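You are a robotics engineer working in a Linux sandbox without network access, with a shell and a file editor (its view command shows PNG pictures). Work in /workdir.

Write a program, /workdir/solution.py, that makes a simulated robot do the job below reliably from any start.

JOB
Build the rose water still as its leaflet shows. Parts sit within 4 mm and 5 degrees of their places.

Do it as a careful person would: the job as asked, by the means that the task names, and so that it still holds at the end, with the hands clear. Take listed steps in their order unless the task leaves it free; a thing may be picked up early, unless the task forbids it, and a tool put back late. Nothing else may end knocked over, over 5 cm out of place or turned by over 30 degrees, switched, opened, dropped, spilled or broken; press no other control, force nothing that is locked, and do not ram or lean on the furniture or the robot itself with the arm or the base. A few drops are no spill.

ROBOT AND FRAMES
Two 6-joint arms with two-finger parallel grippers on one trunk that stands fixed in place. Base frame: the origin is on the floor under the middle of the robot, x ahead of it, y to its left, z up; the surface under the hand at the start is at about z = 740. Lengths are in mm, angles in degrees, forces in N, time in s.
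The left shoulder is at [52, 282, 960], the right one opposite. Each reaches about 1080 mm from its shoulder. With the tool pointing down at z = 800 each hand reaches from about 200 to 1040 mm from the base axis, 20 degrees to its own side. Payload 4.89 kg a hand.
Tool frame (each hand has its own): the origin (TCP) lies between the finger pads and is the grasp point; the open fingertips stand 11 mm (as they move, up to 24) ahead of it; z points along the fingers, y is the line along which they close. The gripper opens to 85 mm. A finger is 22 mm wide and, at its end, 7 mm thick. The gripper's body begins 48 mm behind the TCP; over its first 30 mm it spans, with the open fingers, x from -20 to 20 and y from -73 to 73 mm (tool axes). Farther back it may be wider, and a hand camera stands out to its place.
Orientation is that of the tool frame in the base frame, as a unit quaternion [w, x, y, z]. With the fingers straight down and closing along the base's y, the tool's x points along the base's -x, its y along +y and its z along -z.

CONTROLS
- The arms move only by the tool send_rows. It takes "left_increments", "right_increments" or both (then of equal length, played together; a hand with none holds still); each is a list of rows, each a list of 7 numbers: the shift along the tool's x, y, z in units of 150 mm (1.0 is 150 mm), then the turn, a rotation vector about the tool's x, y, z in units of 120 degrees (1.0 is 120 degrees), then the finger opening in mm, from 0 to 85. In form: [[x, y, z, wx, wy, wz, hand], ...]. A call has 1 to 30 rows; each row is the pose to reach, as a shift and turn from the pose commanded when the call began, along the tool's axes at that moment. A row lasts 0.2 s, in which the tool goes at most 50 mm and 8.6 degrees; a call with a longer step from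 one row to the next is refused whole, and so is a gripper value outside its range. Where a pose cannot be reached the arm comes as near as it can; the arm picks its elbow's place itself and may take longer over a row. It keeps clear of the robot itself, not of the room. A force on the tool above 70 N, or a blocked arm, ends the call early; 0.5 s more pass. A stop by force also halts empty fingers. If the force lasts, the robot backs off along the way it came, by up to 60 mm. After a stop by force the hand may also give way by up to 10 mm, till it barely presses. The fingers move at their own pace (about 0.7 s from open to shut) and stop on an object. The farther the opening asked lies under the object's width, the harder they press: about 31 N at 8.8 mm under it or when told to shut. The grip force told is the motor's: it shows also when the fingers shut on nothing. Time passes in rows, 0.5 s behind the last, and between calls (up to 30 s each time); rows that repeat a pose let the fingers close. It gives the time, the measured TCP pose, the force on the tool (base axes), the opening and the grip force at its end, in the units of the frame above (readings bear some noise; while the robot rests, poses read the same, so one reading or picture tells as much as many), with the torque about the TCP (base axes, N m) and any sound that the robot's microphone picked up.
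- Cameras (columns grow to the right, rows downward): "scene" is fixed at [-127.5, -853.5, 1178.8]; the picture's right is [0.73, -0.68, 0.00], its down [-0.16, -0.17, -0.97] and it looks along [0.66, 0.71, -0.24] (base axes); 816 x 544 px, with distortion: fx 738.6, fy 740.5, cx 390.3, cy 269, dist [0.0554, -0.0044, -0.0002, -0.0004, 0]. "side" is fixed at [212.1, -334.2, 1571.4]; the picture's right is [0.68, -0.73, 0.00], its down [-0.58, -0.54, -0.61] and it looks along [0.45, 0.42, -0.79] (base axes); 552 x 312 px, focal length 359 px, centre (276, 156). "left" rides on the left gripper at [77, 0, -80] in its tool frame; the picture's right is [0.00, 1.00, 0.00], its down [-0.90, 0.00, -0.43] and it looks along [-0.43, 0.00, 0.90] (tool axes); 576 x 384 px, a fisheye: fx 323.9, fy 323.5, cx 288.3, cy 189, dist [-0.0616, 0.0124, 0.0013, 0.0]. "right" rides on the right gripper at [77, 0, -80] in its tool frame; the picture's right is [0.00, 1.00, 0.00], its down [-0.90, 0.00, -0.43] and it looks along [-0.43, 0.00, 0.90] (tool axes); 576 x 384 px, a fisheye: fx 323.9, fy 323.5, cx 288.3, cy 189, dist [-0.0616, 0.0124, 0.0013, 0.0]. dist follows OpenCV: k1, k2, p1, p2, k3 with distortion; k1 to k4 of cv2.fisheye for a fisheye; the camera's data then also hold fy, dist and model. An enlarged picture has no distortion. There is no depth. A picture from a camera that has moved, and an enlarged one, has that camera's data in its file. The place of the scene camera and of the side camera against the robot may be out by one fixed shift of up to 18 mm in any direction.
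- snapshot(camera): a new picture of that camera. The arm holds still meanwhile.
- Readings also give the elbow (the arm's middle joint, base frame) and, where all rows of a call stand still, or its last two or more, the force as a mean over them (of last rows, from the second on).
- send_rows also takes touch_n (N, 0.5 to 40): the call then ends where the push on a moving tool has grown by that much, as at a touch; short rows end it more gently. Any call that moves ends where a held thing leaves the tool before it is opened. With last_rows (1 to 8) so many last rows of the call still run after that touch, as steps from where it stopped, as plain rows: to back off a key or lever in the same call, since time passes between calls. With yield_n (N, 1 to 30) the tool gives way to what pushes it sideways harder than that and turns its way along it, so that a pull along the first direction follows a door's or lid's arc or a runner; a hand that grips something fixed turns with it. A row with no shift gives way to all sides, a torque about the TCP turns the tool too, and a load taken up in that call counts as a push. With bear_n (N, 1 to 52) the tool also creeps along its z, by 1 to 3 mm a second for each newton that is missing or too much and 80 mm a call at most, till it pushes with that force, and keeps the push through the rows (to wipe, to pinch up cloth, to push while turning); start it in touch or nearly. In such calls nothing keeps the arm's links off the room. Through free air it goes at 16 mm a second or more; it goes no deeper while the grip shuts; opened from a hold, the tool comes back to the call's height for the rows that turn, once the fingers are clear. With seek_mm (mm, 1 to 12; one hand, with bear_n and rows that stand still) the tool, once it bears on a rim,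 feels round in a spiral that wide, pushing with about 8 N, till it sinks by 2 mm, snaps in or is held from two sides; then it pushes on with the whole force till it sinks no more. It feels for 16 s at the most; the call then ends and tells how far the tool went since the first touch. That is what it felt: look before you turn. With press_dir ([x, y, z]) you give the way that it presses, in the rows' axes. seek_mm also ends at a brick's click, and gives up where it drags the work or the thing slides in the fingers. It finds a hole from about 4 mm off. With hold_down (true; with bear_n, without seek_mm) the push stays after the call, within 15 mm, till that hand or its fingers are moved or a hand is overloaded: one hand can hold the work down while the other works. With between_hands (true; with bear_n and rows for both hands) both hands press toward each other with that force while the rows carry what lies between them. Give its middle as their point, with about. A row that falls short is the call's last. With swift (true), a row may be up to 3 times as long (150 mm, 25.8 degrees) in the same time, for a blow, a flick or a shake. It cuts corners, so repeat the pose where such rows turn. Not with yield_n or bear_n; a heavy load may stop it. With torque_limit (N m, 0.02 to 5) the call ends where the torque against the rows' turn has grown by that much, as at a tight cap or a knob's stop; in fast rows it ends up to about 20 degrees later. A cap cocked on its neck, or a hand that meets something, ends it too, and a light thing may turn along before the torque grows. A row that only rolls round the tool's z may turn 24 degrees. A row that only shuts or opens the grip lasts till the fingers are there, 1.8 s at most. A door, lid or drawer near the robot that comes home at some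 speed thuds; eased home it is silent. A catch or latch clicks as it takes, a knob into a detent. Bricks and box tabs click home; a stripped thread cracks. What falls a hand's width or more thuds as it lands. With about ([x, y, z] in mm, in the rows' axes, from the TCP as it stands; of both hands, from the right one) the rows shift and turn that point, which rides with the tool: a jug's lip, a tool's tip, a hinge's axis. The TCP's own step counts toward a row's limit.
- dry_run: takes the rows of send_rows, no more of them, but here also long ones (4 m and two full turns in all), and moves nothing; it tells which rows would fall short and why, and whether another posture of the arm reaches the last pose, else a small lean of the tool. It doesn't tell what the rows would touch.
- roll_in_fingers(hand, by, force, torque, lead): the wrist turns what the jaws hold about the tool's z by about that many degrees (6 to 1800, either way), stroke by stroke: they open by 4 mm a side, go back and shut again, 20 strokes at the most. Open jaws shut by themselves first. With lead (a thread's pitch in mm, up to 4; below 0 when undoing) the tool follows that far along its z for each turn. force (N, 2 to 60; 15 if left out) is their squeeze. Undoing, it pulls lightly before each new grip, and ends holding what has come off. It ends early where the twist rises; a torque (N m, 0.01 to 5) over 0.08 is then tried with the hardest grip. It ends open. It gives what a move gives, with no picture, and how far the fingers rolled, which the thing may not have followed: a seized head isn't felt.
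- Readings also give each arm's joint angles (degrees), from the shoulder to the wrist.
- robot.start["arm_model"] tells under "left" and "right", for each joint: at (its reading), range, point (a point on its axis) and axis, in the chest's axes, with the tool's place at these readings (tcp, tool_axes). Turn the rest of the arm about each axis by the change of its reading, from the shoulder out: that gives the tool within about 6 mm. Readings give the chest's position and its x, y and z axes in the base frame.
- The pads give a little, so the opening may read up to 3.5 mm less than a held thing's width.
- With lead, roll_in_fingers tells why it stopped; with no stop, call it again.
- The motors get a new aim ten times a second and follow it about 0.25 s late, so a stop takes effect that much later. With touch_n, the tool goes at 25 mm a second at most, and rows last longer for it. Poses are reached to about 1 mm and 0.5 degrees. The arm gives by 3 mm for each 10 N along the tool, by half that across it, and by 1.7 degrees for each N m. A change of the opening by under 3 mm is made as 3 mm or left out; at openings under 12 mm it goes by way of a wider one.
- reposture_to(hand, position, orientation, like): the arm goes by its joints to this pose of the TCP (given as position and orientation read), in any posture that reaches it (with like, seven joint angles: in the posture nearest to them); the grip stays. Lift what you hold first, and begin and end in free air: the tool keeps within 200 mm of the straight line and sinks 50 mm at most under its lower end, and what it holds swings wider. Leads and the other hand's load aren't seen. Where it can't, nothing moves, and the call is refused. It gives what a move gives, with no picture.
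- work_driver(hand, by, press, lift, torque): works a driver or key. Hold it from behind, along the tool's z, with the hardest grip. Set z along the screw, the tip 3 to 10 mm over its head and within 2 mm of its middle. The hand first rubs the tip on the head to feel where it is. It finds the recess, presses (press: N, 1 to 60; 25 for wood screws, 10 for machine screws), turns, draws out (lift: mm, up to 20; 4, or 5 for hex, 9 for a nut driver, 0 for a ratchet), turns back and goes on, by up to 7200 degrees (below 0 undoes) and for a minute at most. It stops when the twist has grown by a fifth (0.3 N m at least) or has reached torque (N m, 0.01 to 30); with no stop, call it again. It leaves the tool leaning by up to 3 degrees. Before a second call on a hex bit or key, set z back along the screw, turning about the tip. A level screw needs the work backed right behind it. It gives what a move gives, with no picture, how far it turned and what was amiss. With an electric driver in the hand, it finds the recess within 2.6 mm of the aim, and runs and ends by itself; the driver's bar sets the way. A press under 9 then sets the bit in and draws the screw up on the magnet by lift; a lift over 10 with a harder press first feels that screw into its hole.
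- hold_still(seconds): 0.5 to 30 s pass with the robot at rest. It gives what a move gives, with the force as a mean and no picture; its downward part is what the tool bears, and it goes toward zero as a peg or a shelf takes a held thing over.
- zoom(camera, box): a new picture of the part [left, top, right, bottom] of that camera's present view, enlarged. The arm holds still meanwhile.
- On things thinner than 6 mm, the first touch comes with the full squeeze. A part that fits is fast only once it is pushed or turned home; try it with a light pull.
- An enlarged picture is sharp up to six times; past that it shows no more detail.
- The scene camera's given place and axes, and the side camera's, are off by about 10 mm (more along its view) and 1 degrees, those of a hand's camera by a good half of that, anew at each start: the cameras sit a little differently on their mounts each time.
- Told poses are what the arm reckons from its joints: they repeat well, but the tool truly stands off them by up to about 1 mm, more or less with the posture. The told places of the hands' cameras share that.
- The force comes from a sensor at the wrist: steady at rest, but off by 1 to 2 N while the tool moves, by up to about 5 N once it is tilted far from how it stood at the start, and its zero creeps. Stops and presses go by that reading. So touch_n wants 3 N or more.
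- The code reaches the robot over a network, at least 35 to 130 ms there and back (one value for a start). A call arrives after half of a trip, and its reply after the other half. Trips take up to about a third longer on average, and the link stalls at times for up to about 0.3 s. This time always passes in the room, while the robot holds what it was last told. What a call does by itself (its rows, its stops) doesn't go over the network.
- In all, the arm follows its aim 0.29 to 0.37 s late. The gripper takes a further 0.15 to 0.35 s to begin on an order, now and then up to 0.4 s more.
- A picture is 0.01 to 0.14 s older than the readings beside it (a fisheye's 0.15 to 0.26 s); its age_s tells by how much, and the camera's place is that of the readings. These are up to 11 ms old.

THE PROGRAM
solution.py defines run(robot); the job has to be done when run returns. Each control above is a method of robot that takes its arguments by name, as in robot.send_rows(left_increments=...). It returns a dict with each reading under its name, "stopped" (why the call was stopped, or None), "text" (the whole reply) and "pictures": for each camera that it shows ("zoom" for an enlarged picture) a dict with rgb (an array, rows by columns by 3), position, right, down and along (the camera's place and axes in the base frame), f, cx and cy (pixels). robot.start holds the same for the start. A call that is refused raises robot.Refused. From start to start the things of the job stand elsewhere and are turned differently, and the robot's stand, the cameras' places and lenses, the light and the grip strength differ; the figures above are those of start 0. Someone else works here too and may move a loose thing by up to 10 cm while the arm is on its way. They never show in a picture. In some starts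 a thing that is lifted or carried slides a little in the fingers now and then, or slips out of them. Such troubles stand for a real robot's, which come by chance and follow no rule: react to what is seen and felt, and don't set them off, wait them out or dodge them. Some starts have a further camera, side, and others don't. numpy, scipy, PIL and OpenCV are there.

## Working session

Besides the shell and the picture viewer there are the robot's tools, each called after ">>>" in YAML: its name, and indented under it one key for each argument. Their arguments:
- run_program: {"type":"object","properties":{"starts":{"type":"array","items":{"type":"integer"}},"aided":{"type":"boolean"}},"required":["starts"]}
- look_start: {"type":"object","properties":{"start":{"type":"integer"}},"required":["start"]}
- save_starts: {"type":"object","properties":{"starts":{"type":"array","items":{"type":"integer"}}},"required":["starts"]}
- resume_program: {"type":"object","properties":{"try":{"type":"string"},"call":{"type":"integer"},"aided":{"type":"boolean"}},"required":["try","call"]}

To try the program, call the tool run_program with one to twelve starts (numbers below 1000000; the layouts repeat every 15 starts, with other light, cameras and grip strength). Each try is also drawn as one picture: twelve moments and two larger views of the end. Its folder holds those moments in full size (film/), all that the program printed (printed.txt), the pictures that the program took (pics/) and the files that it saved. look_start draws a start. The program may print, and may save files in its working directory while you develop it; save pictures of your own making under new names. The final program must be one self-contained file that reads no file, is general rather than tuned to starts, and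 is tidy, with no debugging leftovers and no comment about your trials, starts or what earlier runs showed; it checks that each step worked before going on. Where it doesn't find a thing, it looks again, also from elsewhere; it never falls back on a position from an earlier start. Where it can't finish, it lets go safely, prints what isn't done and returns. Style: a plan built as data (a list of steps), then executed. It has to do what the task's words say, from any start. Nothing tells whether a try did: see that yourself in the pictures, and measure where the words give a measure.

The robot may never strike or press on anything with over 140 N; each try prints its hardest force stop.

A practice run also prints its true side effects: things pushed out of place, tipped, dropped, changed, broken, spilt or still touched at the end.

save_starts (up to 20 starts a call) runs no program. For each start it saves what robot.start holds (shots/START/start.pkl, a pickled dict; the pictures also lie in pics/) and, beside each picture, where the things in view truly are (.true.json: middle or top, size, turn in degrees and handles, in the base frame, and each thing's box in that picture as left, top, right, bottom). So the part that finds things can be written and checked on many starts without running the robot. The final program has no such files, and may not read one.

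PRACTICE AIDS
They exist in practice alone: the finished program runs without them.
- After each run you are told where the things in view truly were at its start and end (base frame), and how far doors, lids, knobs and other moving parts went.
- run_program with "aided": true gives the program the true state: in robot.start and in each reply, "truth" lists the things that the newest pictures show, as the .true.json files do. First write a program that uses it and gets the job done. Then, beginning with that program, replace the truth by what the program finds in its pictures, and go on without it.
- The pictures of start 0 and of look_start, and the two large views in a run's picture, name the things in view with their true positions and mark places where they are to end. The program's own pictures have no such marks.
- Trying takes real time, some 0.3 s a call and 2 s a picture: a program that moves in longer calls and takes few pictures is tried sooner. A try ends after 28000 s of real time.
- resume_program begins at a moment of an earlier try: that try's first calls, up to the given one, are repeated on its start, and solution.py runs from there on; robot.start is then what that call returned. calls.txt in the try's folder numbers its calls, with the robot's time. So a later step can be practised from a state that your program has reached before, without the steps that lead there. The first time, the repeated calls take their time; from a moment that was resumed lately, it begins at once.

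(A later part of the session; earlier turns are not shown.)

```bash
cd /workdir && cmp solution.py old/final_041.py && echo same && wc -l solution.py && python -m py_compile solution.py && ls runs | tail -14 && ls runs/041_start303 && cat runs/041_start303/printed.txt | tail -40
```

```text
same
2056 solution.py
040_start155
040_start156
041_start300
041_start301
041_start302
041_start303
041_start304
041_start305
041_start306
041_start307
041_start308
041_start309
041_start310
041_start311
calls.txt
film
film.png
pics
printed.txt
solution.py
Setback: the hand met something by the boiler.
The still is built.
```

```bash
cd /workdir && for d in runs/041_start3*; do echo "== $d"; cat $d/printed.txt | tail -8; done
```

```text
== runs/041_start300
The still is built.
== runs/041_start301
Setback: the flask slipped out of the fingers.
Setback: the funnel sits askew in the fingers.
The still is built.
== runs/041_start302
The still is built.
== runs/041_start303
Setback: the hand met something by the boiler.
The still is built.
== runs/041_start304
Setback: the boiler is not where it was seen.
The still is built.
== runs/041_start305
The still is built.
== runs/041_start306
The still is built.
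== runs/041_start307
Setback: the flask is not where it was seen.
Setback: the column slipped out of the fingers.
The still is built.
== runs/041_start308
Setback: the boiler slipped out of the fingers.
The still is built.
== runs/041_start309
The still is built.
== runs/041_start310
The still is built.
== runs/041_start311
The still is built.
```

View /workdir/runs/041_start303/film.png

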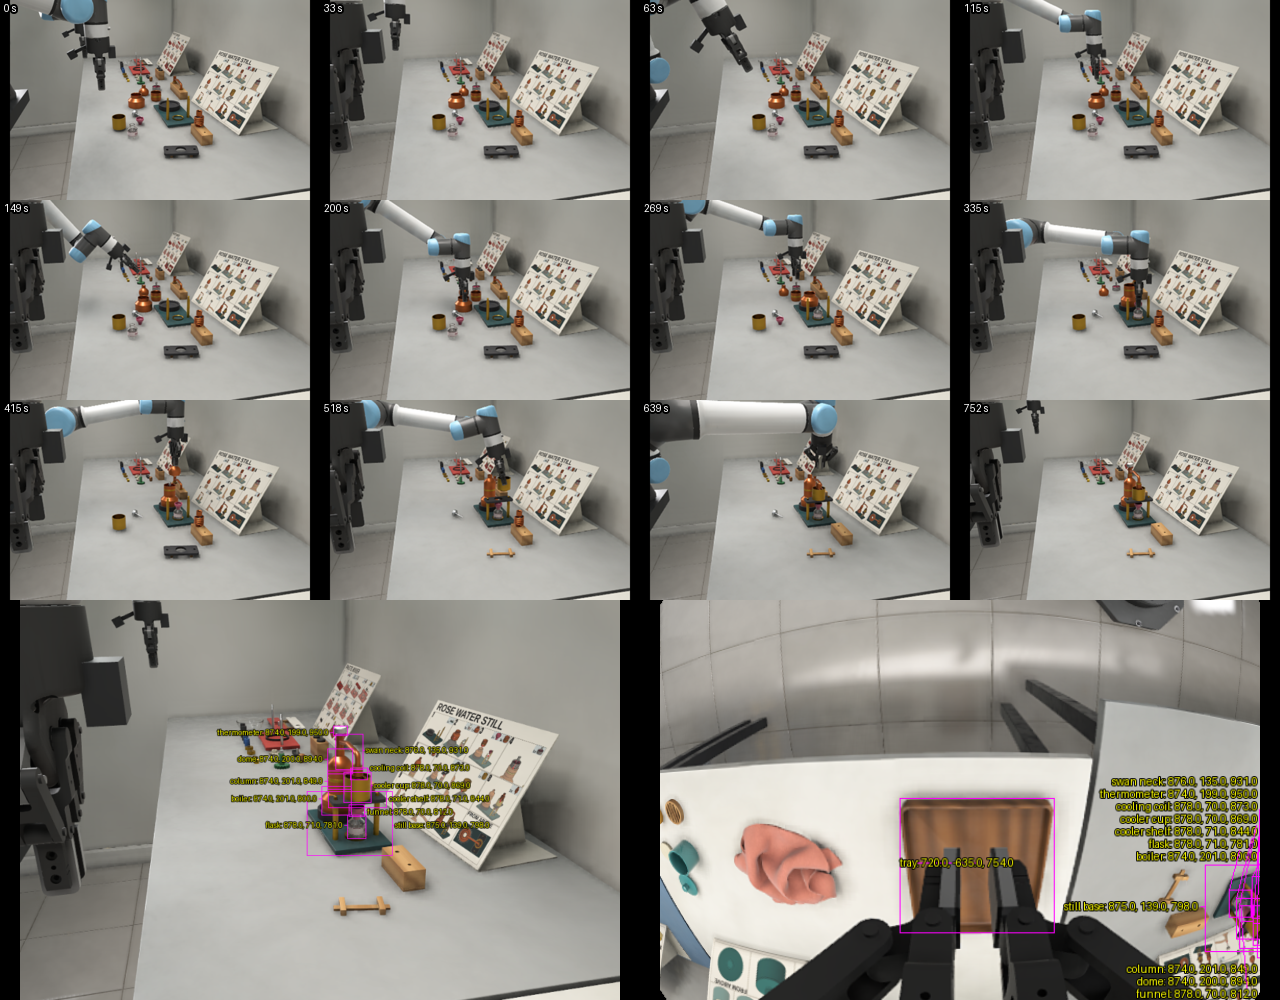

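```bash
cd /workdir && cmp solution.py runs/041_start303/solution.py && echo "identical to the tried version"; grep -n -i -E "stop|touch" runs/041_start303/calls.txt | head -20; head -30 runs/041_start303/calls.txt | cut -c1-220
```

```text
identical to the tried version
1 2.3 s send_rows
2 4.7 s send_rows
3 8.8 s send_rows
4 10.3 s send_rows
5 10.4 s snapshot
6 13.4 s send_rows
7 13.6 s snapshot
8 17.4 s send_rows
9 17.5 s snapshot
10 21.9 s send_rows
11 22.0 s snapshot
12 25.8 s send_rows
13 25.9 s snapshot
14 29.7 s send_rows
15 29.8 s snapshot
16 33.0 s send_rows
17 33.2 s snapshot
18 35.2 s send_rows
19 35.3 s zoom
20 37.3 s send_rows
21 37.4 s zoom
22 40.0 s send_rows
23 49.0 s send_rows
24 51.8 s send_rows
25 51.9 s snapshot
26 54.9 s send_rows
27 55.0 s snapshot
28 58.8 s send_rows
29 58.9 s snapshot
30 63.3 s send_rows
```

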